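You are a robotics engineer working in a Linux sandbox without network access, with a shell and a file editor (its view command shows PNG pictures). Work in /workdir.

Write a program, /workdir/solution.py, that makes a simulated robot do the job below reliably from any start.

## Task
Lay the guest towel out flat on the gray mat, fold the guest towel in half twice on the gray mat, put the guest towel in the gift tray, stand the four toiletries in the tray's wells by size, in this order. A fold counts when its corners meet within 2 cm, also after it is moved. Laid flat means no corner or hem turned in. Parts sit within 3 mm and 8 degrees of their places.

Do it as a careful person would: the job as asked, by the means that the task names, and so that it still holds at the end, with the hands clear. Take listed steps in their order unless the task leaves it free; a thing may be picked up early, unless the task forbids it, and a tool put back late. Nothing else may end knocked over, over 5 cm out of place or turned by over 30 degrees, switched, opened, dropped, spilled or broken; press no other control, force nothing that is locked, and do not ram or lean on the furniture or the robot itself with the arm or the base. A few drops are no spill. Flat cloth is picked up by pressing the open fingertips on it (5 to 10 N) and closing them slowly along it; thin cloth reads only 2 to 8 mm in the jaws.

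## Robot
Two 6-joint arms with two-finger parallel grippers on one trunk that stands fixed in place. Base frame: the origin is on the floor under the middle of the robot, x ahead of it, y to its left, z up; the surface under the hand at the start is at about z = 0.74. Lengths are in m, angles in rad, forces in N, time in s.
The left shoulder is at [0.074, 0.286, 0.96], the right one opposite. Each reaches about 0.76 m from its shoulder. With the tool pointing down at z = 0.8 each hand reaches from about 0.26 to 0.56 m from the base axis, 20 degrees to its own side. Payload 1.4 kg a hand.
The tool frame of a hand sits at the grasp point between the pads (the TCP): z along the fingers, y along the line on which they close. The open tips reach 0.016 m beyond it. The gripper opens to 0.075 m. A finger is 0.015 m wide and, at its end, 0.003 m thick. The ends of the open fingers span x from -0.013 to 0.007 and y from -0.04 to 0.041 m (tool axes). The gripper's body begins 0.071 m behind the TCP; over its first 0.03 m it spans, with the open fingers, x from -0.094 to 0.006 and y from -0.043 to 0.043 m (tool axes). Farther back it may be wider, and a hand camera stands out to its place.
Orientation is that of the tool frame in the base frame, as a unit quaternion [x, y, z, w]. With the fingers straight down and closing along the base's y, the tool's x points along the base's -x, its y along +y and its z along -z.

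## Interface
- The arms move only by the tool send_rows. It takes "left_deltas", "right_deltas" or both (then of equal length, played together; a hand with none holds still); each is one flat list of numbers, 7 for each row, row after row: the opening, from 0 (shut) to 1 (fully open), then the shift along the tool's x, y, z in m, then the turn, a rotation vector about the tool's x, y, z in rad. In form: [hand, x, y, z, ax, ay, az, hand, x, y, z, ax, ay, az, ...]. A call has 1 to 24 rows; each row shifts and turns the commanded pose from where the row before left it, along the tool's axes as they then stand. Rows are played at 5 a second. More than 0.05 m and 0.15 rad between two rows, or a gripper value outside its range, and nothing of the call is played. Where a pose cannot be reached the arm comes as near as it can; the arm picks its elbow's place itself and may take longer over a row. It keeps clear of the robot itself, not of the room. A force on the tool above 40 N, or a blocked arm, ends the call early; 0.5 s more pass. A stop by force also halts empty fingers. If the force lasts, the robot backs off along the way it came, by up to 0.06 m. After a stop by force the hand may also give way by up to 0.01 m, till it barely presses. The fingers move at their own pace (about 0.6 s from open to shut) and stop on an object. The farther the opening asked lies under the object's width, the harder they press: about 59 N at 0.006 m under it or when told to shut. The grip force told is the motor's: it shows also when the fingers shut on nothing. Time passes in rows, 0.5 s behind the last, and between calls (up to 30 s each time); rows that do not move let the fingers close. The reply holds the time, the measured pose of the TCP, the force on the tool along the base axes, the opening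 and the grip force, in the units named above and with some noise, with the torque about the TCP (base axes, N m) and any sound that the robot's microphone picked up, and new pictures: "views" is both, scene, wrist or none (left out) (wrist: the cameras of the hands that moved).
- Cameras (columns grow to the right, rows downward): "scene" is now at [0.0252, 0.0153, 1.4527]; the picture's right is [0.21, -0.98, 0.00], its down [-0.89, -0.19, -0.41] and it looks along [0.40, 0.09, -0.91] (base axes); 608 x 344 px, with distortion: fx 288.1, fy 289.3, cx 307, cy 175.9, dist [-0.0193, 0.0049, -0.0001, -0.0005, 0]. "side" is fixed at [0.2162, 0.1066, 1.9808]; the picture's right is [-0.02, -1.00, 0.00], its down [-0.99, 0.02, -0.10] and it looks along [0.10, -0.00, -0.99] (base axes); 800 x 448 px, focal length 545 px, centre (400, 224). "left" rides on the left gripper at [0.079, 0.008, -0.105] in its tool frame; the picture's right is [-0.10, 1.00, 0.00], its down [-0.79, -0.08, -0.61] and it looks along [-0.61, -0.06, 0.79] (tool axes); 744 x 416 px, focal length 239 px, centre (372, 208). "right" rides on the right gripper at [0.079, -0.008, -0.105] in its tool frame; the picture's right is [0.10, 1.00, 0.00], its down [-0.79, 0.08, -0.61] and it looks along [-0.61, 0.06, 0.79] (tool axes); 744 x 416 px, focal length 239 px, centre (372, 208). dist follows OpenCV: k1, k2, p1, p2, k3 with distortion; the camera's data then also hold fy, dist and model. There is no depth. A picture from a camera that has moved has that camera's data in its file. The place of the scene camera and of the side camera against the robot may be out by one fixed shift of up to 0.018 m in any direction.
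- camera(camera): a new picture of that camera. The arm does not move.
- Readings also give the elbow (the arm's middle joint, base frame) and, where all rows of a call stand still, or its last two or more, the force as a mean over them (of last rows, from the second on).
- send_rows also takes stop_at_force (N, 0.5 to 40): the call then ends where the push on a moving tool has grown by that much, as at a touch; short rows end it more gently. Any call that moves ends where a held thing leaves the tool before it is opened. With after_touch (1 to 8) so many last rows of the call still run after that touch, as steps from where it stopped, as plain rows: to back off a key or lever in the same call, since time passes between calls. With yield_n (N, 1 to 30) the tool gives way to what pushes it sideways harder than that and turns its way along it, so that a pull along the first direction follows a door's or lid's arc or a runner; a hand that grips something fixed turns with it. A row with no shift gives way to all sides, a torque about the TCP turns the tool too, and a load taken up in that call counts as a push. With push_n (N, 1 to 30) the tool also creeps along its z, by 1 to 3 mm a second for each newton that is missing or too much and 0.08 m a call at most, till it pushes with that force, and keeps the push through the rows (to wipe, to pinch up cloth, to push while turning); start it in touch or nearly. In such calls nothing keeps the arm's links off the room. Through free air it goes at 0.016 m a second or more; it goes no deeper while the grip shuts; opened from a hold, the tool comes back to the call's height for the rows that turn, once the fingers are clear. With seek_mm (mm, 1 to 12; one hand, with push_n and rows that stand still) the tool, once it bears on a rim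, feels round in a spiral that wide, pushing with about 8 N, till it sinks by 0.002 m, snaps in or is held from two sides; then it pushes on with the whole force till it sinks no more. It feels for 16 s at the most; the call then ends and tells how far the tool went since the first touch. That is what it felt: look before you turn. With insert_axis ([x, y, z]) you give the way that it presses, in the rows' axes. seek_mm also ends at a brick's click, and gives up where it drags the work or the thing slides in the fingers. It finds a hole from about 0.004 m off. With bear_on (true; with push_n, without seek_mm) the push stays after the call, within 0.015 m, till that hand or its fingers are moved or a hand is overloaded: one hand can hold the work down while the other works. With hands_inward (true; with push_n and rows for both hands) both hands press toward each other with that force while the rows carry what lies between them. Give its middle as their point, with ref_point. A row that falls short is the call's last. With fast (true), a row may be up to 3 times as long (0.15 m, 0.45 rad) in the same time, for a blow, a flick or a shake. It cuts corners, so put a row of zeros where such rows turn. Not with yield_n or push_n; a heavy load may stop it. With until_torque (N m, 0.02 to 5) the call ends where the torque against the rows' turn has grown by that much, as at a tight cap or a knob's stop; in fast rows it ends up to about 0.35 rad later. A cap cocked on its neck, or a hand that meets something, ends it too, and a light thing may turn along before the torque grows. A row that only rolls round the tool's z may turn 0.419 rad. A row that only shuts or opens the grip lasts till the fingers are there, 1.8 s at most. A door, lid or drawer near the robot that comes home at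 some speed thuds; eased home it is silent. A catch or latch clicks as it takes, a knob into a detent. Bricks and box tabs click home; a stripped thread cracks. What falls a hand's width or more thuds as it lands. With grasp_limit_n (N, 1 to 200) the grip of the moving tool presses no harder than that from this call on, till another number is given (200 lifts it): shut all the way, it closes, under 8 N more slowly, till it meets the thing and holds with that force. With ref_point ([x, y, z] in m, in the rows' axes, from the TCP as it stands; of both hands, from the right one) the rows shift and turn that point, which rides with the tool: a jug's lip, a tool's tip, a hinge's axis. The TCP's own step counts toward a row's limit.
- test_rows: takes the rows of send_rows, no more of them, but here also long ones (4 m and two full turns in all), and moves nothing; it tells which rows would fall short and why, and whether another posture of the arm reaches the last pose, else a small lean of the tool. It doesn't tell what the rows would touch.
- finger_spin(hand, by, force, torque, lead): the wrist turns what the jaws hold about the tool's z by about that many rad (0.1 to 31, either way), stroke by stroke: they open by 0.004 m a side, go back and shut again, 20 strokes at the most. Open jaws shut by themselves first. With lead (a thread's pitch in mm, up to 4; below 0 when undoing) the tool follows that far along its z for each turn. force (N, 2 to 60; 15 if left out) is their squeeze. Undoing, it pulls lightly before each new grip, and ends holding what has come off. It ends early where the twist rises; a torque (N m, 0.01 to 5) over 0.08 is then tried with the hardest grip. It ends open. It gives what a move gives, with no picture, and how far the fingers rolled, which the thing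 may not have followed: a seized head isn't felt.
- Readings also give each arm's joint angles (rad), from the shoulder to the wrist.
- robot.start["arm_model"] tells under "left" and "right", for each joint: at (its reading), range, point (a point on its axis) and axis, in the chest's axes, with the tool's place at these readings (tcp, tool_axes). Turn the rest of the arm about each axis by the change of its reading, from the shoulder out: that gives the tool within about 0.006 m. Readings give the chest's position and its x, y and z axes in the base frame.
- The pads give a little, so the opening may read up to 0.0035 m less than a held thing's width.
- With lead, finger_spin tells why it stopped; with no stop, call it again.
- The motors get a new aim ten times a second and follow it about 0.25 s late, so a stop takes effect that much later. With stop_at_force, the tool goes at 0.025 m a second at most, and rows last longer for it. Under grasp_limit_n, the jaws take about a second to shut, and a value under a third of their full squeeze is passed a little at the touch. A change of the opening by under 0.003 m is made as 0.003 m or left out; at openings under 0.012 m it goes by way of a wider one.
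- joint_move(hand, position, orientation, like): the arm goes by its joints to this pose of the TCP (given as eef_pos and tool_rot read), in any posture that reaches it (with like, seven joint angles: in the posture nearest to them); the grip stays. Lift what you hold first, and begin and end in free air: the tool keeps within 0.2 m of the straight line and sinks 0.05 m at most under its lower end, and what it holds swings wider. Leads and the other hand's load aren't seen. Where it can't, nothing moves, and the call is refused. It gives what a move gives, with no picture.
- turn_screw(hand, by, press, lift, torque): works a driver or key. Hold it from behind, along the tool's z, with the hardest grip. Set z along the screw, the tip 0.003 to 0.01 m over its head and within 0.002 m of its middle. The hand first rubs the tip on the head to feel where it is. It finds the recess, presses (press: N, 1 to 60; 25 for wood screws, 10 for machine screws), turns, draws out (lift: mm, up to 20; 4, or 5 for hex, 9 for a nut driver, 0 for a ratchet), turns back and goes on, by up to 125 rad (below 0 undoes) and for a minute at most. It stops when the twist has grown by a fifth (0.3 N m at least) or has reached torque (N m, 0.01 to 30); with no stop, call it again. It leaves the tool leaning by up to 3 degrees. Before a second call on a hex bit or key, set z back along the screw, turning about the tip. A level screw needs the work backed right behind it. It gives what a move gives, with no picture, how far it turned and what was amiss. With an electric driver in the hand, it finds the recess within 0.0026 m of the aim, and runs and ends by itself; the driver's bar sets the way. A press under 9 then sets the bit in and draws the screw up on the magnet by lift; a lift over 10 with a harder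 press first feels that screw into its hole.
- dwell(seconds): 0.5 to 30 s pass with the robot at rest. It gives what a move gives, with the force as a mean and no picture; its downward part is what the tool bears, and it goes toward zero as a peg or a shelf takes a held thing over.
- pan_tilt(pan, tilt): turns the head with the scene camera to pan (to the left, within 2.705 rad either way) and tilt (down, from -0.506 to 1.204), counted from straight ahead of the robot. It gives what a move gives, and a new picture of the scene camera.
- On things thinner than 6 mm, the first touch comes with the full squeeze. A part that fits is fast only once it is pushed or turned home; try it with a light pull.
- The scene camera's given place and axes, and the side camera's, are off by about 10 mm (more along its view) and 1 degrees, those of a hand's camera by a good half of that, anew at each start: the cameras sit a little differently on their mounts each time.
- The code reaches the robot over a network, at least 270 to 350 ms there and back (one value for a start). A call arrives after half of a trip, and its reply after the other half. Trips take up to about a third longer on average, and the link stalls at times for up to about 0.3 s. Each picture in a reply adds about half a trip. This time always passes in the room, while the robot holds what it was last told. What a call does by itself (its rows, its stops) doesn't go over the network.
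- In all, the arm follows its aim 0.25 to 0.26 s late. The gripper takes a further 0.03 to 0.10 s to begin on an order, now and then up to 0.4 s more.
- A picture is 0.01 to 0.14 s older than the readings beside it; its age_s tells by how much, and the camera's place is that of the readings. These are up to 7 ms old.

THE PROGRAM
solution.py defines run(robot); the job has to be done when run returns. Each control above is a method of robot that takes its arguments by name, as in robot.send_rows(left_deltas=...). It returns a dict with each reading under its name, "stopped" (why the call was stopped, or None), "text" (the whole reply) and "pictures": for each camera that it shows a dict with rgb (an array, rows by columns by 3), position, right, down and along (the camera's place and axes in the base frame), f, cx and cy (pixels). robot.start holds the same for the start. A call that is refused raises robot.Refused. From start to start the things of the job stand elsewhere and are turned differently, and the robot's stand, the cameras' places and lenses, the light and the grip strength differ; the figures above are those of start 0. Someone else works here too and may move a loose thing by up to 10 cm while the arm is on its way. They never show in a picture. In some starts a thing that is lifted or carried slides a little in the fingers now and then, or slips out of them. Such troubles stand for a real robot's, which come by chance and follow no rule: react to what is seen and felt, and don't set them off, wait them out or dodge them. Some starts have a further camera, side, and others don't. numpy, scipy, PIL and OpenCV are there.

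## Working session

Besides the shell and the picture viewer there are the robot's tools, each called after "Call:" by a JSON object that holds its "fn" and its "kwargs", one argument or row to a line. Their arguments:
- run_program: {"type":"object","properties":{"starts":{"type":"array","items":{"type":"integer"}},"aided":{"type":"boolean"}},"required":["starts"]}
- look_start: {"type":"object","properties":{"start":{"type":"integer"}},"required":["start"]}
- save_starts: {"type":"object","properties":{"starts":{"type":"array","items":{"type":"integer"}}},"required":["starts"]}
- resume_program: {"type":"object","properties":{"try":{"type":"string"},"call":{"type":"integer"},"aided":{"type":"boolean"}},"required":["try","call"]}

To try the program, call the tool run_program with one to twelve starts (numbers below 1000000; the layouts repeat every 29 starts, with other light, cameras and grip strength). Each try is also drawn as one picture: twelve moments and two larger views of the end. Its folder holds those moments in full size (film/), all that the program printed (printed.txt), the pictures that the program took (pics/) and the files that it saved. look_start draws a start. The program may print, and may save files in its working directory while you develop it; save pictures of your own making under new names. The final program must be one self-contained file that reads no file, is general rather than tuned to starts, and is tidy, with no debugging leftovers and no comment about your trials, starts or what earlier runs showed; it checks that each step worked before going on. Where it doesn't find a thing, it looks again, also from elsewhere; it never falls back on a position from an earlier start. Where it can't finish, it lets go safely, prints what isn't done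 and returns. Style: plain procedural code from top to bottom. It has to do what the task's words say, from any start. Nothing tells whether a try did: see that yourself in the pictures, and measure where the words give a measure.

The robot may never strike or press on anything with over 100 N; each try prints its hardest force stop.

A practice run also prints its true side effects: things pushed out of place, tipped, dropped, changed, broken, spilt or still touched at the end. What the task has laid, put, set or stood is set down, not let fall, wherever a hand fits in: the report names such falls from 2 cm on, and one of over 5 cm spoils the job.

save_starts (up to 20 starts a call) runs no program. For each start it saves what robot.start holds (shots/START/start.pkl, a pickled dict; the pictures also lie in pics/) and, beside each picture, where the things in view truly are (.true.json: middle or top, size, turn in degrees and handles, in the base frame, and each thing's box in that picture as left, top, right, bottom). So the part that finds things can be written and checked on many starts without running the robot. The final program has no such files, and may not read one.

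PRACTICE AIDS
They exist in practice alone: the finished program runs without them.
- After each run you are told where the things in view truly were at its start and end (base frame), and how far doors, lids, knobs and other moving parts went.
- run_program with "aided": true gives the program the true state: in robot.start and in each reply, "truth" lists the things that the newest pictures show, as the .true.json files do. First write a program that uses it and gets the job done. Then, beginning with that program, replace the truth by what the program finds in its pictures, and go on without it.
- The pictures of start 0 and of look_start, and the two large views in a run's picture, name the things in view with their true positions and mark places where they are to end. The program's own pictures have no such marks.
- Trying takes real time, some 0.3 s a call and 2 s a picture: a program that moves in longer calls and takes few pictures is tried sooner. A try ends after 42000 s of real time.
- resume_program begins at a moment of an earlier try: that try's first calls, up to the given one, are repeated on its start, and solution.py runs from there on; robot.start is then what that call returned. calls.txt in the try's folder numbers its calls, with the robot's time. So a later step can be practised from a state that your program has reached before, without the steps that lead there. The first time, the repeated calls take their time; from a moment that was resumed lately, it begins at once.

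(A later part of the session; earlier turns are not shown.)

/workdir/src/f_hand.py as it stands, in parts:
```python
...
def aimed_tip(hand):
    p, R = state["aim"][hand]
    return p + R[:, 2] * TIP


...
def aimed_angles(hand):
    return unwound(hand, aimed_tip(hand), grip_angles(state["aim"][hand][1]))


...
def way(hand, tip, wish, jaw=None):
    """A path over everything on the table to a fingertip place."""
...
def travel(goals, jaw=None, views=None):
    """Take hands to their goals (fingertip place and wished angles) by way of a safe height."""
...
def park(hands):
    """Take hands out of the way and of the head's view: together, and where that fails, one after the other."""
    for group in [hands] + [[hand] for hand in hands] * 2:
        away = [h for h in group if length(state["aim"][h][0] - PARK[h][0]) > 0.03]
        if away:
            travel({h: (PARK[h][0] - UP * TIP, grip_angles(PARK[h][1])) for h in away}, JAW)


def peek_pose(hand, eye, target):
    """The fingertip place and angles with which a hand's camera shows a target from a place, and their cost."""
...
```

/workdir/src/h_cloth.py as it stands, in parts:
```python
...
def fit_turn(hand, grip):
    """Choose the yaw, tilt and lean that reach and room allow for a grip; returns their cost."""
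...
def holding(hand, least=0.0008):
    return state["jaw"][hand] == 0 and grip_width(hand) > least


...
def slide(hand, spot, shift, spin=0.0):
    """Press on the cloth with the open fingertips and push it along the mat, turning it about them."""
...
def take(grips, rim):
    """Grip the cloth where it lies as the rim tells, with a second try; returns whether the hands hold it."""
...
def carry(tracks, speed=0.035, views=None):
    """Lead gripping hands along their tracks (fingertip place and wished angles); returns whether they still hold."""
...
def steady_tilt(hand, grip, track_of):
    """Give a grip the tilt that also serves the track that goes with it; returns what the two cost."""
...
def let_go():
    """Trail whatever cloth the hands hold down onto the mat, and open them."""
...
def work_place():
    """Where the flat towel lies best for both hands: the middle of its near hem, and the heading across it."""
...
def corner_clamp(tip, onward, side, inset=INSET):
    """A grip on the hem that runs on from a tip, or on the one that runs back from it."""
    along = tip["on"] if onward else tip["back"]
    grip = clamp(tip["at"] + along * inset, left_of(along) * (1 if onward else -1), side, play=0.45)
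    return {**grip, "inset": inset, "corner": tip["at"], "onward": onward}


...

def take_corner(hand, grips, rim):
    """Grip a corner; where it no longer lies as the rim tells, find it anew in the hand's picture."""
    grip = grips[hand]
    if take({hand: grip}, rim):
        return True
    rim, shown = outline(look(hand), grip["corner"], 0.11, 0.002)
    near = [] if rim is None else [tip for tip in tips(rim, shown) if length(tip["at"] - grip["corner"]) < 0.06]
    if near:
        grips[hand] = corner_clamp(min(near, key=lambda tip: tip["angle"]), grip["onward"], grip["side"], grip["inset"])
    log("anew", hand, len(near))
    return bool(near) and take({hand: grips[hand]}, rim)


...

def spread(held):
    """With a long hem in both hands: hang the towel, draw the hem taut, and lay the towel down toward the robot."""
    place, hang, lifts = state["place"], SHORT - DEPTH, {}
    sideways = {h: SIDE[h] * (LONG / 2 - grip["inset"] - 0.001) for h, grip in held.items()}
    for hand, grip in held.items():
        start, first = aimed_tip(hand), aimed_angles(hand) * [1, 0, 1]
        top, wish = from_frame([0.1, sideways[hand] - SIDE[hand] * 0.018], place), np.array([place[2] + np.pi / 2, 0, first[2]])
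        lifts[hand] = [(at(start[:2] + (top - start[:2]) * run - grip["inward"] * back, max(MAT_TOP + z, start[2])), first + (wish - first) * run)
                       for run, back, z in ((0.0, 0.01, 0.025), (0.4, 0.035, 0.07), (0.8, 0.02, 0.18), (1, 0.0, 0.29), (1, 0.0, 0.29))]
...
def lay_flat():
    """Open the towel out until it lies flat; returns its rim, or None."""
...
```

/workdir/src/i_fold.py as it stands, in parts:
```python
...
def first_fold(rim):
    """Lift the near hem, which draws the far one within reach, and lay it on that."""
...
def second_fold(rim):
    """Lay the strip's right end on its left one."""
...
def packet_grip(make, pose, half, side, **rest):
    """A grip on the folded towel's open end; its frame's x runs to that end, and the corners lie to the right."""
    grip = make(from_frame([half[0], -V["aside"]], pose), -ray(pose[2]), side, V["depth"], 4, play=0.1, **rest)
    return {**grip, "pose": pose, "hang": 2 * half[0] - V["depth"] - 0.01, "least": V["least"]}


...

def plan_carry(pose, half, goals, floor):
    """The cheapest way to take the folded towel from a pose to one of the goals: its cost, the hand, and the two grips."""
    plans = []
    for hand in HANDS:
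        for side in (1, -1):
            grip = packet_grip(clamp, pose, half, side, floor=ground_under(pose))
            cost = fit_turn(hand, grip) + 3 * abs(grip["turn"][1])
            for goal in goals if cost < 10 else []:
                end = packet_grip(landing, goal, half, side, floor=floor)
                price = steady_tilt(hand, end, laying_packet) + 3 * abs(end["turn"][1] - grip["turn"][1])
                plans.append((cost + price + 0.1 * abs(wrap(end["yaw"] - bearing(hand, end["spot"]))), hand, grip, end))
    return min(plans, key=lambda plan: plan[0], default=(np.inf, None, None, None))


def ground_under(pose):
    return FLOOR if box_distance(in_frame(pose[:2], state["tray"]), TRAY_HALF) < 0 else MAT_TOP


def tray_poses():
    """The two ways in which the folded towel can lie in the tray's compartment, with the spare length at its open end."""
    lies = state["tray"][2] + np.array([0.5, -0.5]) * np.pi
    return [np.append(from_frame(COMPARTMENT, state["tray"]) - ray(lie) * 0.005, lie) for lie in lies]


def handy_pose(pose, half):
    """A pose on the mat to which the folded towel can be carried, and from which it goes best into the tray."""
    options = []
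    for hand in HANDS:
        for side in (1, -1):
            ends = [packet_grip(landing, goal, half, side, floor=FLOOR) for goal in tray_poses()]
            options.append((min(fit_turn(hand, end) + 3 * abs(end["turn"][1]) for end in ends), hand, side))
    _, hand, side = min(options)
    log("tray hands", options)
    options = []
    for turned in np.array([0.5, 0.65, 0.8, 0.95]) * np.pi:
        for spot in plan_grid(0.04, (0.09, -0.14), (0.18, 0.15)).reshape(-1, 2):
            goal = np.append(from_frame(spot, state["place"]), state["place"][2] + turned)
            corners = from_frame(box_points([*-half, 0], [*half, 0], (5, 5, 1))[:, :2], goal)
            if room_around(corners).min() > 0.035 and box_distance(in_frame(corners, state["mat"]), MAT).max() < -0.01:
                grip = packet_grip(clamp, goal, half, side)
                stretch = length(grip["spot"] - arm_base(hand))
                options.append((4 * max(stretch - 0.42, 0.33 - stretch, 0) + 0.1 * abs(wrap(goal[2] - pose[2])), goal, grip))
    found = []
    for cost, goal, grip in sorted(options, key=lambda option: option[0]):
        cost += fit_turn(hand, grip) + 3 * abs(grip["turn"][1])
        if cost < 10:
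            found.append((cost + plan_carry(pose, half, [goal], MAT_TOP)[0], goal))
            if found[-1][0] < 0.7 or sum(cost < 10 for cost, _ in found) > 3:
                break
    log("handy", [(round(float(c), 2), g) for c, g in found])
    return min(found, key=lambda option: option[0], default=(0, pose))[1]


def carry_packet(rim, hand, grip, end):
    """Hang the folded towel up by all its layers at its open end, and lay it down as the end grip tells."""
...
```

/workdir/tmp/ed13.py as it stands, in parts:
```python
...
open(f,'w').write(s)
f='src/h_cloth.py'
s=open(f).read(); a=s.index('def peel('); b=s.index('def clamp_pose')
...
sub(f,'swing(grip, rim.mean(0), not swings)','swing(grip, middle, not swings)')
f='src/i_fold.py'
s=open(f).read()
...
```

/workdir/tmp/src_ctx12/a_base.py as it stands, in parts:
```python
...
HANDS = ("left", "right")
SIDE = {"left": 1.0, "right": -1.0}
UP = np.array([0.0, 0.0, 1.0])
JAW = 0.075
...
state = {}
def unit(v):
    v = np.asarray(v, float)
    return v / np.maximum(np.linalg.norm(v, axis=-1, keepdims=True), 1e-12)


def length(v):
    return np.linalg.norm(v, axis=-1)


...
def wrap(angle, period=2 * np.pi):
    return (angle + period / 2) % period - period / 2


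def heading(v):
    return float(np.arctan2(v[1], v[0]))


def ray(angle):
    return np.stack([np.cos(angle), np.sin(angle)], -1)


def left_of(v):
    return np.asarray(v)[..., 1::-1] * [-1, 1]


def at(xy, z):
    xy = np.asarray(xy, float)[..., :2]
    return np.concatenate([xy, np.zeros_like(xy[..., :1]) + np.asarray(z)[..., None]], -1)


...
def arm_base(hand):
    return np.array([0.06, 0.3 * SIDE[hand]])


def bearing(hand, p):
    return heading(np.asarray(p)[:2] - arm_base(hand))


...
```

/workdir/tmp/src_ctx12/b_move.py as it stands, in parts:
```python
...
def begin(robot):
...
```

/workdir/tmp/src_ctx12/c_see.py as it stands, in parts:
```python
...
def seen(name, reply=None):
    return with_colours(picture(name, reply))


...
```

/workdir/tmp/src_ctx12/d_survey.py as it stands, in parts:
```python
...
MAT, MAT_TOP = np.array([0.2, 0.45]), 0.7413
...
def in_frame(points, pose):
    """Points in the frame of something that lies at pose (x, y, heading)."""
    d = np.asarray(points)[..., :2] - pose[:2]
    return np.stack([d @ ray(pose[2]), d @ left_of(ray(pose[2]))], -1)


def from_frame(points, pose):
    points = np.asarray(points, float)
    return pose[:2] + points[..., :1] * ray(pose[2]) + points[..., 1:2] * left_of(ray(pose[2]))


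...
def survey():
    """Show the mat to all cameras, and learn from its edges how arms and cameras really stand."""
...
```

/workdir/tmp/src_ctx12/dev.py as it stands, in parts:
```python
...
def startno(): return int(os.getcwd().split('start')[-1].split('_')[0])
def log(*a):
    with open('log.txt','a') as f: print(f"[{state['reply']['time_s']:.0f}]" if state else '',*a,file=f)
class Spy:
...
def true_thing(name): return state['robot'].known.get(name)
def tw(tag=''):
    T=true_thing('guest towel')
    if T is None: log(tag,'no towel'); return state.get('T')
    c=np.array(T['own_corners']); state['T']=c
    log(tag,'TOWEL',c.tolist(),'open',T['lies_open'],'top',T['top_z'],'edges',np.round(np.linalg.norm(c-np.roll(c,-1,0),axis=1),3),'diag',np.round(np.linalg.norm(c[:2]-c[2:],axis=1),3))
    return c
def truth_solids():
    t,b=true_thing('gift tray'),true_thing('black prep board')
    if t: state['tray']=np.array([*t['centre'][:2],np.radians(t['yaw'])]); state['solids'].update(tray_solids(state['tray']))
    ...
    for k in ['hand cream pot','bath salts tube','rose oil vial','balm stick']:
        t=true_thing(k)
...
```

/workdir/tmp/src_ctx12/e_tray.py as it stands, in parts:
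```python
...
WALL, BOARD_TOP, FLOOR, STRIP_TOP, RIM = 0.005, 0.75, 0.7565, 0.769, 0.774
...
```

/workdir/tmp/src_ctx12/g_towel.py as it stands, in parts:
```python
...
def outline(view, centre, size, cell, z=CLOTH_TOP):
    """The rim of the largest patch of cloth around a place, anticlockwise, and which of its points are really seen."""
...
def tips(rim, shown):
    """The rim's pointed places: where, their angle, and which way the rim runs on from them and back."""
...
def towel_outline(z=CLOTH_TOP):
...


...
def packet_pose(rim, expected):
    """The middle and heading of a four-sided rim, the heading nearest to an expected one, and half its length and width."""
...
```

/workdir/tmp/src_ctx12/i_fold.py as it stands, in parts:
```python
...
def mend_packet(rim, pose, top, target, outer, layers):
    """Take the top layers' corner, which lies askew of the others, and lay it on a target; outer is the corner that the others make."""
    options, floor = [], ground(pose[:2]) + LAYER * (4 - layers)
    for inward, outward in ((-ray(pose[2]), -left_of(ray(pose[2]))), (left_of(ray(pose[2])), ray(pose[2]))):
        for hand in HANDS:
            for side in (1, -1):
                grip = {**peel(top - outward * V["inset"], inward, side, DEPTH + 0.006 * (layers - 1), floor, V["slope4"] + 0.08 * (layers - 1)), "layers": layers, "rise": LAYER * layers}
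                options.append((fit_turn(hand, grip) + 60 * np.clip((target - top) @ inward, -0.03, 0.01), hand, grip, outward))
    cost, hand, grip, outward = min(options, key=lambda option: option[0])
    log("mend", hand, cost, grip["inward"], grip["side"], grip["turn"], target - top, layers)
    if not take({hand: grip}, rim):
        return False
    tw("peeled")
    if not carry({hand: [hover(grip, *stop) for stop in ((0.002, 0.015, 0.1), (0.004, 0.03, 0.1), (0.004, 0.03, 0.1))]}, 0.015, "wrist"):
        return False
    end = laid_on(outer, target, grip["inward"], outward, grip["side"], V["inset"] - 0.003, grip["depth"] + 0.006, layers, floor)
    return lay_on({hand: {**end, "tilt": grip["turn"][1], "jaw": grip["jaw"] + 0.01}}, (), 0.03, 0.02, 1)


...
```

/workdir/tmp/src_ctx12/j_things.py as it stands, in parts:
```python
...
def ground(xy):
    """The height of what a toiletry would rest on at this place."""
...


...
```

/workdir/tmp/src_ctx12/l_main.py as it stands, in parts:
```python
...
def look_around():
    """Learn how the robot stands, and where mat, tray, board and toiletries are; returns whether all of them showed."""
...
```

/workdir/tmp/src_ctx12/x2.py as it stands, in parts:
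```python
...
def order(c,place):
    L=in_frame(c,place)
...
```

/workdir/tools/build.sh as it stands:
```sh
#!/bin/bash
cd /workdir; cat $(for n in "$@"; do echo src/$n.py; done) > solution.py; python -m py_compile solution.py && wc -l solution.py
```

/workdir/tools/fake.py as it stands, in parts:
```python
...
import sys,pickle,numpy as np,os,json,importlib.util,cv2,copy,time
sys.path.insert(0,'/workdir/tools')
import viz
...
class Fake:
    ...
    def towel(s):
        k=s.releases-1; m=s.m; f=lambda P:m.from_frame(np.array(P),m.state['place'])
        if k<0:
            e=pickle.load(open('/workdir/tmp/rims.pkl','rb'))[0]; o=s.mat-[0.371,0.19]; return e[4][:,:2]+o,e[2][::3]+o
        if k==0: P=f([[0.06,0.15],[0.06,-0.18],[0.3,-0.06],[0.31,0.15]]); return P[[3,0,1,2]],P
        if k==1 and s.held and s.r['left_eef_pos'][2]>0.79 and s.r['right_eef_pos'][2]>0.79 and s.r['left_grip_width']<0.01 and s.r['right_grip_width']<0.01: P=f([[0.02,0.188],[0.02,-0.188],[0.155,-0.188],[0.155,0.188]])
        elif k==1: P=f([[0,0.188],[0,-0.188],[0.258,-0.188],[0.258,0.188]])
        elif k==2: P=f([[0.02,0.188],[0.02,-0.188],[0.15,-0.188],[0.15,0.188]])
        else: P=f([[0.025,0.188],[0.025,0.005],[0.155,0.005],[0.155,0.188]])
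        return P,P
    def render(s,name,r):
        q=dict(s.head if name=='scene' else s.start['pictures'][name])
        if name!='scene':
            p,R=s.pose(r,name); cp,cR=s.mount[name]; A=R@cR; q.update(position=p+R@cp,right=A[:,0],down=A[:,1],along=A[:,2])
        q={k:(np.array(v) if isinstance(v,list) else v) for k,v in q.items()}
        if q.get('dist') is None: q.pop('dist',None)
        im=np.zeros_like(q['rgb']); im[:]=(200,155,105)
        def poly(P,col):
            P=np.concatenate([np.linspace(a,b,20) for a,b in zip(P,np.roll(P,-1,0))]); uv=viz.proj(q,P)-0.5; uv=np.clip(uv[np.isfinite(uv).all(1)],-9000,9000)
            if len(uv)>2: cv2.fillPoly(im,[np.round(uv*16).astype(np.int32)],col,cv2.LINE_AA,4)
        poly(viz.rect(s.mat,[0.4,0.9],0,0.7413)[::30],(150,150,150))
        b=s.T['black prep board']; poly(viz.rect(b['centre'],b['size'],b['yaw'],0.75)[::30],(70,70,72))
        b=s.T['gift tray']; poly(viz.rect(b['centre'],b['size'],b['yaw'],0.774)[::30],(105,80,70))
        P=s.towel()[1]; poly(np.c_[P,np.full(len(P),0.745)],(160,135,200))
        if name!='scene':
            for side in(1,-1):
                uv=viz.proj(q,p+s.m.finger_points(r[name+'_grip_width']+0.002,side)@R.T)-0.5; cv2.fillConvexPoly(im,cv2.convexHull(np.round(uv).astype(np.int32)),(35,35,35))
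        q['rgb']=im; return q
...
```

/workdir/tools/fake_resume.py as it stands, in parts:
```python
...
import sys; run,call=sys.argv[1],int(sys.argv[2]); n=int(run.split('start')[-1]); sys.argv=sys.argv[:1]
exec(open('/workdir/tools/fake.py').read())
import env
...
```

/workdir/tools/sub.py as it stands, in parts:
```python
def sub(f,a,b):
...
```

```bash
cd /workdir; grep -n "def tray_solids" -A14 src/*.py | cut -c1-200; cat > tmp/ed13b.py <<'EOF'
import sys; sys.path.insert(0,'tools')
from sub import sub
f='src/h_cloth.py'
s=open(f).read(); a=s.index('def take_corner'); b=s.index('def spread')
s=s[:a]+'''def take_anew(hand, grips):
    """Find a corner that has shifted in the hand's own picture, and grip it there."""
    grip = grips[hand]
    if not travel({hand: (at(grip["spot"], 0.82), grip["turn"] * [1, 0, 0] + [0, 0, grip["turn"][1]])}, JAW, "wrist"):
        return False
    rim, shown = outline(seen(hand), grip["corner"], 0.11, 0.002)
    near = [] if rim is None else [tip for tip in tips(rim, shown) if length(tip["at"] - grip["corner"]) < 0.06]
    log("anew", hand, len(near))
    if near:
        grips[hand] = corner_clamp(min(near, key=lambda tip: tip["angle"]), grip["onward"], grip["side"], grip["inset"])
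    return bool(near) and take({hand: grips[hand]}, rim)


def take_both(grips, rim):
    """Grip a hem with both hands; where its ends lie close, the left one first draws its end out of the right one's way."""
    def taken(hands):
        return take({h: grips[h] for h in hands}, rim) or all(holding(h) or take_anew(h, grips) for h in hands)
    apart = grips["left"]["spot"] - grips["right"]["spot"]
    if length(apart) > 0.25:
        return taken(HANDS)
    if not taken(["left"]):
        return False
    tip, angles = aimed_tip("left"), aimed_angles("left") * [1, 0, 1]
    aside = tip[:2] + unit(unit(apart) + [0, 1]) * (0.27 - length(apart))
    return carry({"left": [(tip + UP * 0.025, angles), (at(aside, 0.79), angles)]}, 0.03) and taken(["right"])


'''+s[b:]
open(f,'w').write(s)
f='src/i_fold.py'
s=open(f).read(); a=s.index('def ground_under'); b=s.index('def tray_poses'); s=s[:a]+s[b:]; s=s.replace('ground_under(pose)','ground(pose[:2])'); open(f,'w').write(s)
EOF
python3 tmp/ed13b.py
cat > src/x13.py <<'EOF'

DEV_VIEWS,DEV_SCENE,DEV_BOTH=None,None,'both'
def now(): return state['reply']['time_s']
def fake(): return 'fake' in os.getcwd()
def after(tag,z):
    park(HANDS); rim,shown=towel_outline(z); return rim,tw(tag)
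def look_packet(tag,heading_,order,tray=False):
    rim,c=after(tag,0.772 if tray else 0.757); pose,half=packet_pose(rim,heading_); log('packet',pose,half)
    return rim,pose,half,c[order][:,:2]
def peek_packet(pose,half,tray):
    e,h=ray(pose[2]),-left_of(ray(pose[2])); z=(FLOOR if tray else MAT_TOP)+0.014; m=from_frame(half*[1,-1]-[0.01,-0.01],pose); used=None
    views=[('top',0.02,0.02,0.16),('diag',0.065,0.065,0.12),('end',0.1,-0.015,0.11),('hem',-0.015,0.1,0.11)] if tray else [('top',0.02,0.02,0.16),('diag',0.085,0.085,0.1),('end',0.135,-0.015,0.075),('hem',-0.015,0.135,0.075)]
    for name,a,b,up in views:
        opts=[(peek_pose(k,at(m+e*a+h*b,z+up+more),at(m,z)),k,more) for k in HANDS for more in (0,0.03) if length(m-arm_base(k))<0.68 and used in (None,k)]
        (goal,cost),k,more=min(opts,key=lambda o:o[0][1]+20*o[2]+2*length(m-arm_base(o[1])))
        log('peek',name,k,more,round(cost,2),goal[1])
        if cost<3: used=k; travel({k:goal},JAW,'wrist'); tw(name+'4')
def span(c): return length(c[:,None]-c).max()
def run(robot):
    global V,DEV_VIEWS
    n=startno(); robot=Spy(robot); begin(robot); v=n//29%12; state['late']=310
    V=dict(inset=(0.011,0.02)[v%2],flap1=(0.04,0.038,0.042)[v%3],from2=0.03,depth2=0.035,flap2=(0.055,0.045)[v//2%2],across2=(0.0,-0.005)[v//6],
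           drag=0.01,brush3=0.04,aside=(0.01,0.025,0.025)[v%3],depth=0.05,least=(0.0,0.04,0.0)[v//4],end=520); log(V)
    if fake(): survey(); truth_solids()
    else: log('survey',look_around(),state.get('mat'),state.get('tray'),true_thing('gift tray'),state['solids'].get('board'),true_thing('black prep board'))
    state['place']=work_place(); log('place',state['place'])
    rim=lay_flat()
    if rim is None: return
    log('FLAT'); state['fine']=True; DEV_VIEWS='wrist'
    if not first_fold(rim): return log('MISS')
    rim,c=after('fold1',0.749); y=np.argsort(c[:,1]); R=y[:2][np.argsort(c[y[:2],2])]; L=y[2:][np.argsort(c[y[2:],2])]; order=[L[0],L[1],R[1],R[0]]
    if fake(): order=[3,3,2,2]
    for name,out,up in (('top',[0.02,0.02],0.16),('side',[-0.03,0.11],0.1)):
        goals={h:peek_pose(h,at(m+np.array(out)*[1,SIDE[h]],0.75+up),at(m,0.75)) for h,m in (('left',c[order[:2],:2].mean(0)),('right',c[order[2:],:2].mean(0)))}
        log('peek',{h:round(g[1],2) for h,g in goals.items()}); goals={h:g[0] for h,g in goals.items() if g[1]<3}
        if goals: travel(goals,JAW,'wrist'); tw(name+'2')
    if not second_fold(rim): return log('MISS')
    state['expect']=None
    rim,pose,half,c=look_packet('fold2',np.pi/2,order); peek_packet(pose,half,False)
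    for op in ('mat','tray','tray','mat','mat'):
        if now()>V['end'] and not fake() or span(c)>0.07 and not fake(): return
        if op=='mat' and v%4==3 and ground(pose[:2])<0.75 and not state.get('slid'):
            goal=handy_pose(pose,half); state['slid']=True; state['expect']=goal; log('op slide',goal)
            slide('left',pose[:2],goal[:2]-pose[:2],wrap(goal[2]-pose[2]))
            rim,pose,half,c=look_packet('after slide',goal[2],order); log('lies',pose-goal)
        goals=tray_poses() if op=='tray' else [handy_pose(pose,half)]
        cost,hand,grip,end=plan_carry(pose,half,goals,FLOOR if op=='tray' else MAT_TOP); log('op',op,cost)
        if cost>14: continue
        if not carry_packet(rim,hand,grip,end): log('MISS'); let_go(); end=grip
        state['expect']=end['pose']
        rim,pose,half,c=look_packet('after '+op,end['pose'][2],order,ground(end['pose'][:2])>0.75); log('lies',in_frame(pose,end['pose']),wrap(pose[2]-end['pose'][2]))
        peek_packet(pose,half,ground(pose[:2])>0.75)
EOF
python3 - <<'EOF'
import sys; sys.path.insert(0,'/workdir/tools')
from sub import sub
f='/workdir/tools/fake.py'
sub(f,"        else: P=f([[0.025,0.188],[0.025,0.005],[0.155,0.005],[0.155,0.188]])\n","        elif m.state.get('expect') is not None: P=m.from_frame(np.array([[.098,.068],[-.098,.068],[-.098,-.068],[.098,-.068]]),m.state['expect'])\n        else: P=f([[0.025,0.188],[0.025,0.005],[0.155,0.005],[0.155,0.188]])\n")
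sub(f,"poly(np.c_[P,np.full(len(P),0.745)]","poly(np.c_[P,np.full(len(P),0.745 if s.releases<4 else s.m.ground(P.mean(0))+0.015)]")
EOF
tools/build.sh a_base b_move c_see d_survey e_tray f_hand g_towel h_cloth i_fold j_things k_wells l_main dev x13; python3 tools/undef.py; PAT="MISS|op |carry|handy|tray hands|crowded|peek" python3 tools/fake.py 0 | cut -c1-250
```

```text
src/e_tray.py:41:def tray_solids(pose):
src/e_tray.py-42-    """The tray as boxes that the hands keep clear of."""
src/e_tray.py-43-    (u, v), wall = TRAY_HALF, WALL / 2
src/e_tray.py-44-    boxes = [((0, 0), (u, v), FLOOR), (((u + STRIP) / 2, 0), ((u - STRIP) / 2, v), STRIP_TOP)]
src/e_tray.py-45-    for sign in (1, -1):
src/e_tray.py-46-        boxes += [((sign * (u - wall), 0), (wall, v), RIM), ((0, sign * (v - wall)), (u, wall), RIM)]
src/e_tray.py-47-    return {f"tray {k}": (np.append(from_frame(middle, pose), pose[2]), np.array(half), 0.0, top)
src/e_tray.py-48-            for k, (middle, half, top) in enumerate(boxes)}
src/e_tray.py-49-
src/e_tray.py-50-
src/e_tray.py-51-def fit_tray(view, pose, windows=(4, 3, 2), spread=(0.02, 0.02, 0.1)):
src/e_tray.py-52-    pose, counts = fit_outlines([(lambda x: (view, tray_edges(x, view["p"])), range(3))], pose, spread, windows)
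src/e_tray.py-53-    return pose, counts[0]
src/e_tray.py-54-
src/e_tray.py-55-
2210 solution.py
undefined set() unused {'stand_toiletries', 'peel', '__init__', 'next_job', '__getattr__', 'restore', 'rec', 'note', 'SLANT'}
0 ok sim 276 calls 104 real 9
[11] crowded 0
[41] crowded 0.05744485155082158
[121] peek {'left': np.float64(0.39), 'right': np.float64(0.3)}
[125] peek {'left': np.float64(0.13), 'right': np.float64(0.21)}
[165] peek top left 0 0.37 [-1.512 -0.    -0.1  ]
[170] peek diag left 0.03 0.72 [-1.4377 -0.      0.3   ]
[172] peek end left 0 0.27 [-1.224 -0.     0.8  ]
[175] peek hem left 0 2.01 [ 2.1332 -0.      0.7   ]
[179] tray hands [(np.float64(0.0), 'left', 1), (np.float64(0.4886796226411322), 'left', -1), (np.float64(0.0), 'right', 1), (np.float64(0.0), 'right', -1)]
[179] handy [(0.21, array([0.425 , 0.1907, 2.5126]))]
[179] op mat 0.11640274017218424
[179] carry left -1 [-0.  0.  0.] [0.9418 0.     0.    ] [0.425  0.1907 2.5126]
[216] peek top left 0 0.26 [-0.674 -0.    -0.1  ]
[220] peek diag left 0 0.17 [-1.415 -0.     0.5  ]
[222] peek end left 0 0.23 [-0.6079 -0.      0.7   ]
[225] peek hem left 0 0.77 [-1.6878 -0.      0.7   ]
[228] op tray 0.7834107248566893
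[228] carry left 1 [-2.2025  0.      0.    ] [-1.5708  0.15    0.    ] [ 0.406  -0.074  -3.1416]
[265] peek top right 0 0.03 [-0.4001 -0.     -0.1   ]
[268] peek diag right 0 0.12 [-0.6802 -0.      0.4   ]
```

```bash
cd /workdir; python3 - <<'EOF'
import sys; sys.path.insert(0,'/workdir/tools')
from sub import sub
f='/workdir/src/i_fold.py'
sub(f,'''            options.append((min(fit_turn(hand, end) + 3 * abs(end["turn"][1]) for end in ends), hand, side))''','''            options.append((min(strain(hand, end) for end in ends), hand, side))''')
sub(f,'''            cost = fit_turn(hand, grip) + 3 * abs(grip["turn"][1])
            for goal''','''            cost = strain(hand, grip)
            for goal''')
sub(f,'''                price = steady_tilt(hand, end, laying_packet) + 3 * abs(end["turn"][1] - grip["turn"][1])
                plans.append((cost + price + 0.1 * abs(wrap(end["yaw"] - bearing(hand, end["spot"]))), hand, grip, end))''','''                plans.append((cost + steady_tilt(hand, end, laying_packet) + strain(hand, end), hand, grip, end))''')
sub(f,'''        cost += fit_turn(hand, grip) + 3 * abs(grip["turn"][1])
''','''        cost += strain(hand, grip)
''')
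sub(f,'''def plan_carry(''','''def strain(hand, grip):
    """What a grip on all layers costs a hand: it holds them best upright, within easy reach."""
    out = grip["spot"] - arm_base(hand)
    return fit_turn(hand, grip) + 3 * abs(grip["turn"][1]) + 3 * max(length(out) - 0.42, 0) + 0.1 * abs(wrap(grip["yaw"] - heading(out)))


def plan_carry(''')
sub(f,'''                stretch = length(grip["spot"] - arm_base(hand))
                options.append((4 * max(stretch - 0.42, 0.33 - stretch, 0) + 0.1 * abs(wrap(goal[2] - pose[2])), goal, grip))''','''                stretch = max(length(grip["spot"] - arm_base(h)) for h in (hand, "left"))
                options.append((3 * max(stretch - 0.4, 0.33 - stretch, 0) + 0.1 * abs(wrap(goal[2] - pose[2])), goal, grip))''')
sub(f,'< 0.7 or sum','< 0.9 or sum')
EOF
tools/build.sh a_base b_move c_see d_survey e_tray f_hand g_towel h_cloth i_fold j_things k_wells l_main dev x13; (PAT="MISS|op |carry|handy" python3 tools/fake.py 88 10 12 6 9 11 7 > tmp/f1.txt 2>&1 &  PAT="MISS|op |carry|handy" python3 tools/fake.py 15 24 21 25 28 18 22 > tmp/f2.txt 2>&1; wait); cat tmp/f1.txt tmp/f2.txt | cut -c1-150
```

```text
2215 solution.py
  call 20 left margin 0.624 room -0.0 [0.272 0.158 0.836] [0.2 0.2 2.3 0.5 1.  0.3]
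88 ok sim 315 calls 115 real 10
[182] peek top left 0 0.63 [-1.2728 -0.     -0.1   ]
[196] handy [(0.52, array([0.4254, 0.3493, 2.9819]))]
[196] op slide [0.4254 0.3493 2.9819]
[214] handy [(0.66, array([0.4255, 0.3893, 2.9819]))]
[214] op mat 0.22946944493892646
[214] carry left -1 [1.4034 0.     0.    ] [1.4111 0.     0.    ] [0.4255 0.3893 2.9819]
[248] peek top left 0 0.21 [-0.1387 -0.     -0.1   ]
[260] op tray 0.41741636647969593
[260] carry left -1 [1.3986 0.     0.    ] [-1.5708  0.      0.    ] [0.396 0.048 0.   ]
[303] peek top right 0 0.29 [ 2.2924 -0.     -0.1   ]
[315] op tray inf
[315] handy [(inf, array([0.4255, 0.3893, 2.9819])), (inf, array([0.4256, 0.4293, 2.9819])), (inf, array([0.4254, 0.3493, 2.9819])), (inf, array([0.42
[315] op mat inf
[315] handy [(inf, array([0.4255, 0.3893, 2.9819])), (inf, array([0.4256, 0.4293, 2.9819])), (inf, array([0.4254, 0.3493, 2.9819])), (inf, array([0.42
[315] op mat inf
  call 72 left margin 0.154 room -0.001 [0.357 0.572 0.756] [-0.9  1.2  0.9  1.4  1.  -0.9]
10 ok sim 281 calls 104 real 14
[167] peek top left 0 0.74 [-1.1836 -0.     -0.1   ]
[180] handy [(0.98, array([0.3451, 0.4402, 1.5704])), (1.22, array([0.3451, 0.4802, 1.5704])), (1.84, array([0.3451, 0.5202, 1.5704])), (0.93, array([
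[180] op mat 0.9015620892999339
[180] carry left -1 [-0.   0.2  0. ] [-0.0004  0.      0.    ] [0.385  0.3602 1.5704]
[217] peek top left 0 0.37 [-1.5086 -0.     -0.1   ]
[231] op tray 1.3444763874254901
[231] carry left -1 [-0.  0.  0.] [-0.0349  0.25    0.    ] [0.5048 0.0647 1.5359]
[269] peek top left 0 0.38 [-2.1384 -0.     -0.1   ]
[281] op tray inf
[281] handy [(inf, array([0.3451, 0.4002, 1.5704])), (inf, array([0.3451, 0.4402, 1.5704])), (inf, array([0.3451, 0.4802, 1.5704])), (inf, array([0.38
[281] op mat inf
[281] handy [(inf, array([0.3451, 0.4002, 1.5704])), (inf, array([0.3451, 0.4402, 1.5704])), (inf, array([0.3451, 0.4802, 1.5704])), (inf, array([0.38
[281] op mat inf
  call 77 left margin 0.213 room -0.0 [0.359 0.51  0.756] [-0.7  1.2  1.1  1.3  1.1 -0.8]
12 ok sim 295 calls 109 real 9
[181] peek top left 0 0.61 [-1.2949 -0.     -0.1   ]
[195] handy [(1.22, array([0.3859, 0.4188, 2.9807])), (0.7, array([0.3857, 0.3788, 2.9807]))]
[195] op mat 0.16596554594139704
[195] carry left -1 [-0.  0.  0.] [1.4099 0.     0.    ] [0.3857 0.3788 2.9807]
[232] peek top left 0 0.21 [-0.2368 -0.     -0.1   ]
[241] op tray 0.40157979498319246
[241] carry left -1 [1.4079 0.     0.    ] [-1.4486  0.      0.    ] [0.3916 0.0391 0.1222]
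[283] peek top right 0 0.29 [ 2.2947 -0.     -0.1   ]
[295] op tray inf
[295] handy [(inf, array([0.3859, 0.4188, 2.9807])), (inf, array([0.3857, 0.3788, 2.9807])), (inf, array([0.3856, 0.3388, 2.9807])), (inf, array([0.38
[295] op mat inf
[295] handy [(inf, array([0.3859, 0.4188, 2.9807])), (inf, array([0.3857, 0.3788, 2.9807])), (inf, array([0.3856, 0.3388, 2.9807])), (inf, array([0.38
[295] op mat inf
6 ok sim 283 calls 104 real 9
[167] peek top left 0 0.45 [-1.4323 -0.     -0.1   ]
[181] handy []
[181] op mat 0.08035580905301361
[181] carry left -1 [-0.  0.  0.] [-0.  0.  0.] [0.3764 0.3947 1.5708]
[217] peek top left 0 0.46 [-1.4284 -0.     -0.1   ]
[231] op tray 1.5446516558624022
[231] carry left -1 [-0.  0.  0.] [-1.5708  0.05    0.45  ] [ 0.496 -0.024  0.   ]
[271] peek top right 0 0.9 [ 2.2461 -0.3     0.    ]
[283] op tray inf
[283] handy []
[283] op mat inf
[283] handy []
[283] op mat inf
9 ok sim 274 calls 103 real 9
[165] peek top left 0 0.37 [-1.5121 -0.     -0.1   ]
[179] handy [(1.81, array([0.385 , 0.1508, 2.9834])), (2.17, array([0.425 , 0.1507, 2.9834])), (2.61, array([0.385 , 0.1908, 2.9834]))]
[179] op mat 0.21415187185999737
[179] carry left -1 [-0.  0.  0.] [1.4126 0.     0.    ] [0.385  0.1508 2.9834]
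[217] peek top left 0 0.21 [-0.2312 -0.     -0.1   ]
[226] op tray 1.0861591796722636
[226] carry left 1 [-1.733  0.     0.   ] [-1.5708  0.15    0.    ] [ 0.406  -0.074  -3.1416]
[263] peek top right 0 0.03 [-0.4005 -0.     -0.1   ]
[274] op tray inf
[274] handy [(inf, array([0.385 , 0.1508, 2.9834])), (inf, array([0.425 , 0.1507, 2.9834])), (inf, array([0.385 , 0.1908, 2.9834]))]
[274] op mat inf
[274] handy [(inf, array([0.385 , 0.1508, 2.9834])), (inf, array([0.425 , 0.1507, 2.9834])), (inf, array([0.385 , 0.1908, 2.9834]))]
[274] op mat inf
11 ok sim 283 calls 104 real 10
[167] peek top left 0 0.45 [-1.433 -0.    -0.1  ]
[181] handy []
[181] op mat 0.08016679456531142
[181] carry left -1 [-0.  0.  0.] [-0.  0.  0.] [0.3763 0.3943 1.5708]
[216] peek top left 0 0.46 [-1.4291 -0.     -0.1   ]
[230] op tray 1.5419894338144662
[230] carry left -1 [-0.  0.  0.] [-1.5708  0.05    0.45  ] [ 0.496 -0.024  0.   ]
[270] peek top right 0 0.9 [ 2.2455 -0.3     0.    ]
[283] op tray inf
[283] handy []
[283] op mat inf
[283] handy []
[283] op mat inf
7 ok sim 275 calls 103 real 9
[166] peek top left 0 0.37 [-1.5118 -0.     -0.1   ]
[180] handy [(1.82, array([0.385 , 0.1507, 2.9844])), (2.17, array([0.425 , 0.1507, 2.9844])), (2.61, array([0.385 , 0.1907, 2.9844]))]
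[180] op mat 0.21413810842088293
[180] carry left -1 [-0.  0.  0.] [1.4136 0.     0.    ] [0.385  0.1507 2.9844]
[217] peek top left 0 0.21 [-0.2296 -0.     -0.1   ]
[226] op tray 1.087705406451965
[226] carry left 1 [-1.7326  0.      0.    ] [-1.5708  0.15    0.    ] [ 0.406  -0.074  -3.1416]
[263] peek top right 0 0.03 [-0.3997 -0.     -0.1   ]
[275] op tray inf
[275] handy [(inf, array([0.385 , 0.1507, 2.9844])), (inf, array([0.425 , 0.1507, 2.9844])), (inf, array([0.385 , 0.1907, 2.9844]))]
[275] op mat inf
[275] handy [(inf, array([0.385 , 0.1507, 2.9844])), (inf, array([0.425 , 0.1507, 2.9844])), (inf, array([0.385 , 0.1907, 2.9844]))]
[275] op mat inf
  call 72 left margin 0.175 room -0.001 [0.387 0.552 0.756] [-0.8  1.3  0.8  1.4  1.  -0.8]
15 ok sim 280 calls 104 real 10
[167] peek top left 0 0.65 [-1.2553 -0.     -0.1   ]
[181] handy [(1.63, array([0.4155, 0.4204, 2.9851])), (2.41, array([0.4155, 0.4604, 2.9851])), (1.15, array([0.4556, 0.3004, 2.9851])), (1.15, array([
[181] op mat 0.8295366376440947
[181] carry left -1 [0.05 0.15 0.  ] [1.4143 0.     0.    ] [0.4556 0.3004 2.9851]
[218] peek top left 0 0.21 [-0.1298 -0.     -0.1   ]
[231] op tray 0.9454171252770616
[231] carry left 1 [-1.7307  0.      0.    ] [-1.5708  0.1     0.    ] [ 0.506   0.076  -3.1416]
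[268] peek top left 0 0.19 [ 0.0341 -0.     -0.1   ]
[280] op tray inf
[280] handy [(inf, array([0.4155, 0.4204, 2.9851])), (inf, array([0.4556, 0.3004, 2.9851])), (inf, array([0.4555, 0.3404, 2.9851])), (inf, array([0.45
[280] op mat inf
[280] handy [(inf, array([0.4155, 0.4204, 2.9851])), (inf, array([0.4556, 0.3004, 2.9851])), (inf, array([0.4555, 0.3404, 2.9851])), (inf, array([0.45
[280] op mat inf
  call 72 left margin 0.176 room -0.001 [0.357 0.574 0.756] [-0.9  1.2  0.9  1.4  1.  -0.9]
24 ok sim 278 calls 104 real 10
[167] peek top left 0 0.74 [-1.1838 -0.     -0.1   ]
[180] handy [(1.33, array([0.425 , 0.3604, 2.9829])), (1.74, array([0.4251, 0.4004, 2.9829])), (2.18, array([0.4252, 0.4404, 2.9829])), (1.35, array([
[180] op mat 0.9952551863030473
[180] carry left -1 [0.025 0.2   0.   ] [1.4121 0.     0.    ] [0.425  0.3604 2.9829]
[217] peek top left 0 0.21 [-0.2102 -0.     -0.1   ]
[228] op tray 0.40847449092301197
[228] carry left 1 [-1.7333  0.      0.    ] [-1.5708  0.      0.    ] [ 0.452   0.089  -3.1416]
[265] peek top left 0 0.19 [ 0.0017 -0.     -0.1   ]
[278] op tray inf
[278] handy [(inf, array([0.4251, 0.4004, 2.9829])), (inf, array([0.4252, 0.4404, 2.9829])), (inf, array([0.425 , 0.3604, 2.9829])), (inf, array([0.42
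[278] op mat inf
[278] handy [(inf, array([0.4251, 0.4004, 2.9829])), (inf, array([0.4252, 0.4404, 2.9829])), (inf, array([0.425 , 0.3604, 2.9829])), (inf, array([0.42
[278] op mat inf
21 ok sim 324 calls 115 real 8
  call 72 left margin 0.15 room -0.001 [0.357 0.571 0.755] [-0.9  1.3  0.8  1.4  1.1 -0.9]
  call 90 left margin 0.245 room -0.0 [0.357 0.501 0.755] [-0.7  1.1  1.1  1.3  1.1 -0.8]
25 ok sim 281 calls 104 real 14
[167] peek top left 0 0.73 [-1.1895 -0.     -0.1   ]
[180] handy [(0.81, array([0.3455, 0.4382, 1.5681]))]
[180] op mat 0.7563777693451198
[180] carry left -1 [0.05 0.15 0.  ] [-0.0027  0.      0.    ] [0.3455 0.4382 1.5681]
[216] peek top left 0 0.58 [-1.3154 -0.     -0.1   ]
[230] op tray 1.0240375286839019
[230] carry left -1 [-0.  0.  0.] [0.4363 0.15   0.    ] [ 0.4887  0.0427 -4.2761]
[269] peek top left 0 0.33 [-1.5842 -0.     -0.1   ]
[281] op tray inf
[281] handy [(inf, array([0.3455, 0.4382, 2.0394])), (inf, array([0.3456, 0.4782, 2.0394])), (inf, array([0.3457, 0.5182, 2.0394])), (inf, array([0.38
[281] op mat inf
[281] handy [(inf, array([0.3455, 0.4382, 2.0394])), (inf, array([0.3456, 0.4782, 2.0394])), (inf, array([0.3457, 0.5182, 2.0394])), (inf, array([0.38
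[281] op mat inf
28 ok sim 282 calls 104 real 8
[166] peek top left 0 0.7 [-1.2178 -0.     -0.1   ]
[179] handy [(0.58, array([0.3451, 0.4199, 1.5705]))]
[179] op mat 0.5293562819169528
[179] carry left -1 [0.025 0.1   0.   ] [-0.0003  0.      0.    ] [0.3451 0.4199 1.5705]
[215] peek top left 0 0.55 [-1.3474 -0.     -0.1   ]
[229] op tray 1.5355817896771229
[229] carry left -1 [-0.  0.  0.] [-0.2094  0.3     0.    ] [0.4852 0.0176 1.3614]
[269] peek top left 0.03 0.47 [-2.2496 -0.     -0.5   ]
[282] op tray inf
[282] handy []
[282] op mat inf
[282] handy []
[282] op mat inf
  call 72 left margin 0.149 room -0.001 [0.389 0.541 0.756] [-0.8  1.3  0.8  1.4  1.  -0.8]
18 ok sim 281 calls 104 real 13
[167] peek top left 0 0.63 [-1.277 -0.    -0.1  ]
[181] handy [(1.4, array([0.4162, 0.4085, 2.9827])), (2.03, array([0.4162, 0.4485, 2.9827])), (0.96, array([0.4559, 0.2884, 2.9827])), (0.96, array([0
[181] op mat 0.641011737543127
[181] carry left -1 [0.05 0.1  0.  ] [1.4119 0.     0.    ] [0.4559 0.2884 2.9827]
[219] peek top left 0 0.21 [-0.1754 -0.     -0.1   ]
[230] op tray 1.9378848765359458
[230] carry left 1 [-1.7289  0.      0.    ] [0.1222 0.25   0.2   ] [ 0.5411  0.0524 -1.4486]
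[269] peek top right 0 0.39 [ 1.8264 -0.     -0.1   ]
[281] op tray inf
[281] handy [(inf, array([0.4162, 0.4085, 2.9827])), (inf, array([0.4162, 0.4485, 2.9827])), (inf, array([0.4163, 0.4885, 2.9827])), (inf, array([0.41
[281] op mat inf
[281] handy [(inf, array([0.4162, 0.4085, 2.9827])), (inf, array([0.4162, 0.4485, 2.9827])), (inf, array([0.4163, 0.4885, 2.9827])), (inf, array([0.41
[281] op mat inf
  call 90 right margin 0.046 room -0.001 [0.324 0.191 0.756] [ 1.3  1.3  0.9  0.6  2.1 -0.4]
  call 94 right margin -0.093 room 0.153 [0.432 0.002 1.   ] [0.6 0.6 0.9 1.3 1.6 1.3]
22 ok sim 286 calls 105 real 9
[166] peek top left 0 0.42 [-1.4672 -0.     -0.1   ]
[180] handy [(2.31, array([0.3849, 0.1703, 2.9871])), (2.64, array([0.4249, 0.1704, 2.9871]))]
[180] op mat 0.21468784746077815
[180] carry left -1 [-0.  0.  0.] [1.4163 0.     0.    ] [0.3849 0.1703 2.9871]
[218] peek top left 0 0.21 [-0.1491 -0.     -0.1   ]
[226] op tray 2.289050632681125
[226] carry right -1 [1.4665 0.2    0.    ] [-1.5708  0.      0.2   ] [ 0.526 -0.049  0.   ]
[274] peek top right 0 1.29 [ 2.1906 -0.6     0.    ]
[286] op tray inf
[286] handy [(inf, array([0.3849, 0.1703, 2.9871])), (inf, array([0.4249, 0.1704, 2.9871]))]
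[286] op mat inf
[286] handy [(inf, array([0.3849, 0.1703, 2.9871])), (inf, array([0.4249, 0.1704, 2.9871]))]
[286] op mat inf
```

```bash
cd /workdir; grep -vE '^  #' tmp/fake_start21/log.txt | grep -v TOWEL | head -14 | cut -c1-200; for n in 10 12 25 28 18 22 7 15 24; do echo $n $(grep -m2 crowded tmp/fake_start$n/log.txt); done; python3 - <<'EOF'
import sys; sys.path.insert(0,'/workdir/tools')
from sub import sub
f='/workdir/src/i_fold.py'
sub(f,'''    return {**grip, "pose": pose,''','''    if grip["kind"] == "clamp" and grip["floor"] > MAT_TOP:
        grip["jaw"] = V["depth"] + 0.008
    return {**grip, "pose": pose,''')
sub(f,'def tray_poses():','def tray_poses(half):')
sub(f,'- ray(lie) * 0.005, lie)','- ray(lie) * np.clip(0.107 - half[0], 0, 0.015), lie)')
sub(f,'for goal in tray_poses()]','for goal in tray_poses(half)]')
sub('/workdir/src/x13.py','tray_poses()','tray_poses(half)')
EOF
tools/build.sh a_base b_move c_see d_survey e_tray f_hand g_towel h_cloth i_fold j_things k_wells l_main dev x13; PAT="MISS|\] op |carry|packet" python3 tools/fake.py 0 10 | cut -c1-150
```

```text
[0] {'inset': 0.011, 'flap1': 0.04, 'from2': 0.03, 'depth2': 0.035, 'flap2': 0.055, 'across2': 0.0, 'drag': 0.01, 'brush3': 0.04, 'aside': 0.01, 'depth': 0.05, 'least': 0.0, 'end': 520}
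[11] place [(1.05, 0.4), (1.05, 0.41), (1.11, 0.42), (1.22, 0.43), (1.33, 0.44), (1.45, 0.45), (1.51, 0.46), (1.64, 0.47)]
[11] place [0.2848 0.4003 0.0034]
[11] uneven [11.6287 11.1742  2.5369  3.2197  0.    ] 0.32131370608610377
[11] crowded 0
[15] drift left [0.002  0.0055] [0.9601 0.     0.    ] [0.4341 0.3224]
[19] down left [ 0.0005 -0.0004  0.0023] [ 0.9601 -0.0945  0.    ] [-0.7, 1.2, -1.0]
[24] squeeze 0.1
[24] closed left [ 0.0005 -0.0004  0.0022] 0.005 [-0.7, 1.2, -1.0]
[24] anchor [0.3607 0.1526 0.2034] [-0.1298 -0.2767] 0.0 [0.2034 0.     0.    ]
[33] set left [-0.  0. -0.] [0.375  0.1821] [0.2034 0.     0.    ]
[41] uneven [10.3616  6.9736  0.3797  0.2305  0.    ] 0.6924789708065299
[41] crowded 0.0026476352933353375
[41] pair BC -1.2 0.5 0.3320240955111544 [0.02, 0.02] 1.774655323876861 1.1659045405098132
10 [11] crowded 0.010480371081865288 [40] crowded 0.004909567594035415
12 [11] crowded 0.0760665958409017 [25] crowded 0.0760665958409017
25 [11] crowded 0.007787684076683066 [40] crowded 0.0028264275612678302
28 [11] crowded 0.003609518236485254 [40] crowded 0.0020578958248516077
18 [11] crowded 0.004995883515068501 [41] crowded 0.0019688703605194036
22 [11] crowded 0 [41] crowded 0.013726674334580545
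7 [11] crowded 0 [41] crowded 0.05701723081647698
15 [11] crowded 0.002626770042065886 [40] crowded 0.05858623532570098
24 [11] crowded 0.009450062885658951 [40] crowded 0.05336834505627117
2217 solution.py
  call 107 right margin 0.865 room -0.017 [ 0.348 -0.065  0.757] [ 1.   0.8  1.9  0.4  2.2 -0.4]
  call 108 right margin 0.866 room -0.008 [ 0.35  -0.065  0.759] [ 1.   0.8  1.9  0.4  2.2 -0.4]
  call 109 right margin 0.866 room -0.007 [ 0.35  -0.065  0.759] [ 1.   0.8  1.9  0.4  2.2 -0.4]
  call 125 right margin 0.865 room -0.017 [ 0.348 -0.065  0.757] [ 1.   0.8  1.9  0.4  2.2 -0.4]
  call 126 right margin 0.866 room -0.008 [ 0.35  -0.065  0.759] [ 1.   0.8  1.9  0.4  2.2 -0.4]
  call 127 right margin 0.866 room -0.007 [ 0.35  -0.065  0.759] [ 1.   0.8  1.9  0.4  2.2 -0.4]
0 ok sim 413 calls 155 real 9
[165] packet [0.3468 0.3457 1.5708] [0.093 0.067]
[179] op mat 0.21403919989265818
[179] carry left -1 [-0.  0.  0.] [1.4131 0.     0.    ] [0.385  0.1507 2.9839]
[217] packet [0.3854 0.1493 2.9825] [0.0997 0.0697]
[226] op tray 1.0914760852682495
[226] carry left 1 [-1.7299  0.      0.    ] [-1.5708  0.15    0.    ] [ 0.4083 -0.074  -3.1416]
[263] packet [ 0.4078 -0.0743 -3.1416] [0.1   0.069]
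[274] op tray 1.1350701069337248
[274] carry right -1 [ 1.4708 -0.2     0.    ] [1.5708 0.     0.    ] [ 0.408  -0.074  -3.1416]
[310] packet [ 0.4068 -0.0743 -3.1416] [0.099 0.069]
[322] op mat 2.825108528360529
[322] carry right -1 [ 1.4708 -0.2     0.    ] [1.4131 0.3    0.    ] [0.385  0.1507 2.9839]
[359] packet [0.3854 0.1493 2.9825] [0.0997 0.0697]
[368] op mat 0.256925542841689
[368] carry left 1 [-1.7299  0.      0.    ] [-1.7285  0.      0.    ] [0.385  0.1507 2.9839]
[404] packet [0.3854 0.1493 2.9825] [0.0997 0.0697]
  call 72 left margin 0.154 room -0.001 [0.357 0.572 0.756] [-0.9  1.2  0.9  1.4  1.  -0.9]
  call 108 left margin 0.177 room -0.014 [0.52  0.121 0.757] [0.2 1.2 0.9 0.9 1.  0.2]
  call 109 left margin 0.289 room -0.006 [0.52  0.118 0.759] [0.2 1.2 0.9 0.9 0.9 0.2]
  call 110 left margin 0.289 room -0.005 [0.52  0.118 0.759] [0.2 1.2 0.9 0.9 0.9 0.2]
  call 126 left margin 0.177 room -0.014 [0.52  0.121 0.757] [0.2 1.2 0.9 0.9 1.  0.2]
  call 127 left margin 0.289 room -0.006 [0.52  0.118 0.759] [0.2 1.2 0.9 0.9 0.9 0.2]
  call 128 left margin 0.289 room -0.005 [0.52  0.118 0.759] [0.2 1.2 0.9 0.9 0.9 0.2]
10 ok sim 432 calls 158 real 8
[167] packet [0.3466 0.5124 1.5708] [0.0942 0.067 ]
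[180] op mat 0.9015620892999339
[180] carry left -1 [-0.   0.2  0. ] [-0.0004  0.      0.    ] [0.385  0.3602 1.5704]
[217] packet [0.3866 0.3582 1.5708] [0.1   0.071]
[231] op tray 1.346932209476873
[231] carry left -1 [-0.  0.  0.] [-0.0349  0.25    0.    ] [0.5047 0.0627 1.5359]
[269] packet [0.5034 0.0625 1.5316] [0.1    0.0711]
[281] op tray 1.569101394597218
[281] carry left -1 [-0.0392  0.      0.    ] [-0.0349  0.25    0.    ] [0.5047 0.0627 1.5359]
[317] packet [0.5034 0.0625 1.5316] [0.1001 0.0711]
[330] op mat 0.30018811543880053
[330] carry left -1 [-0.0392  0.      0.    ] [-0.0004  0.      0.    ] [0.3451 0.4002 1.5704]
[367] packet [0.3466 0.3972 1.5708] [0.101 0.071]
[381] op mat 0.09373076505393013
[381] carry left -1 [-0.  0.  0.] [-0.0004  0.      0.    ] [0.3451 0.4002 1.5704]
[418] packet [0.3466 0.3972 1.5708] [0.101 0.071]
```

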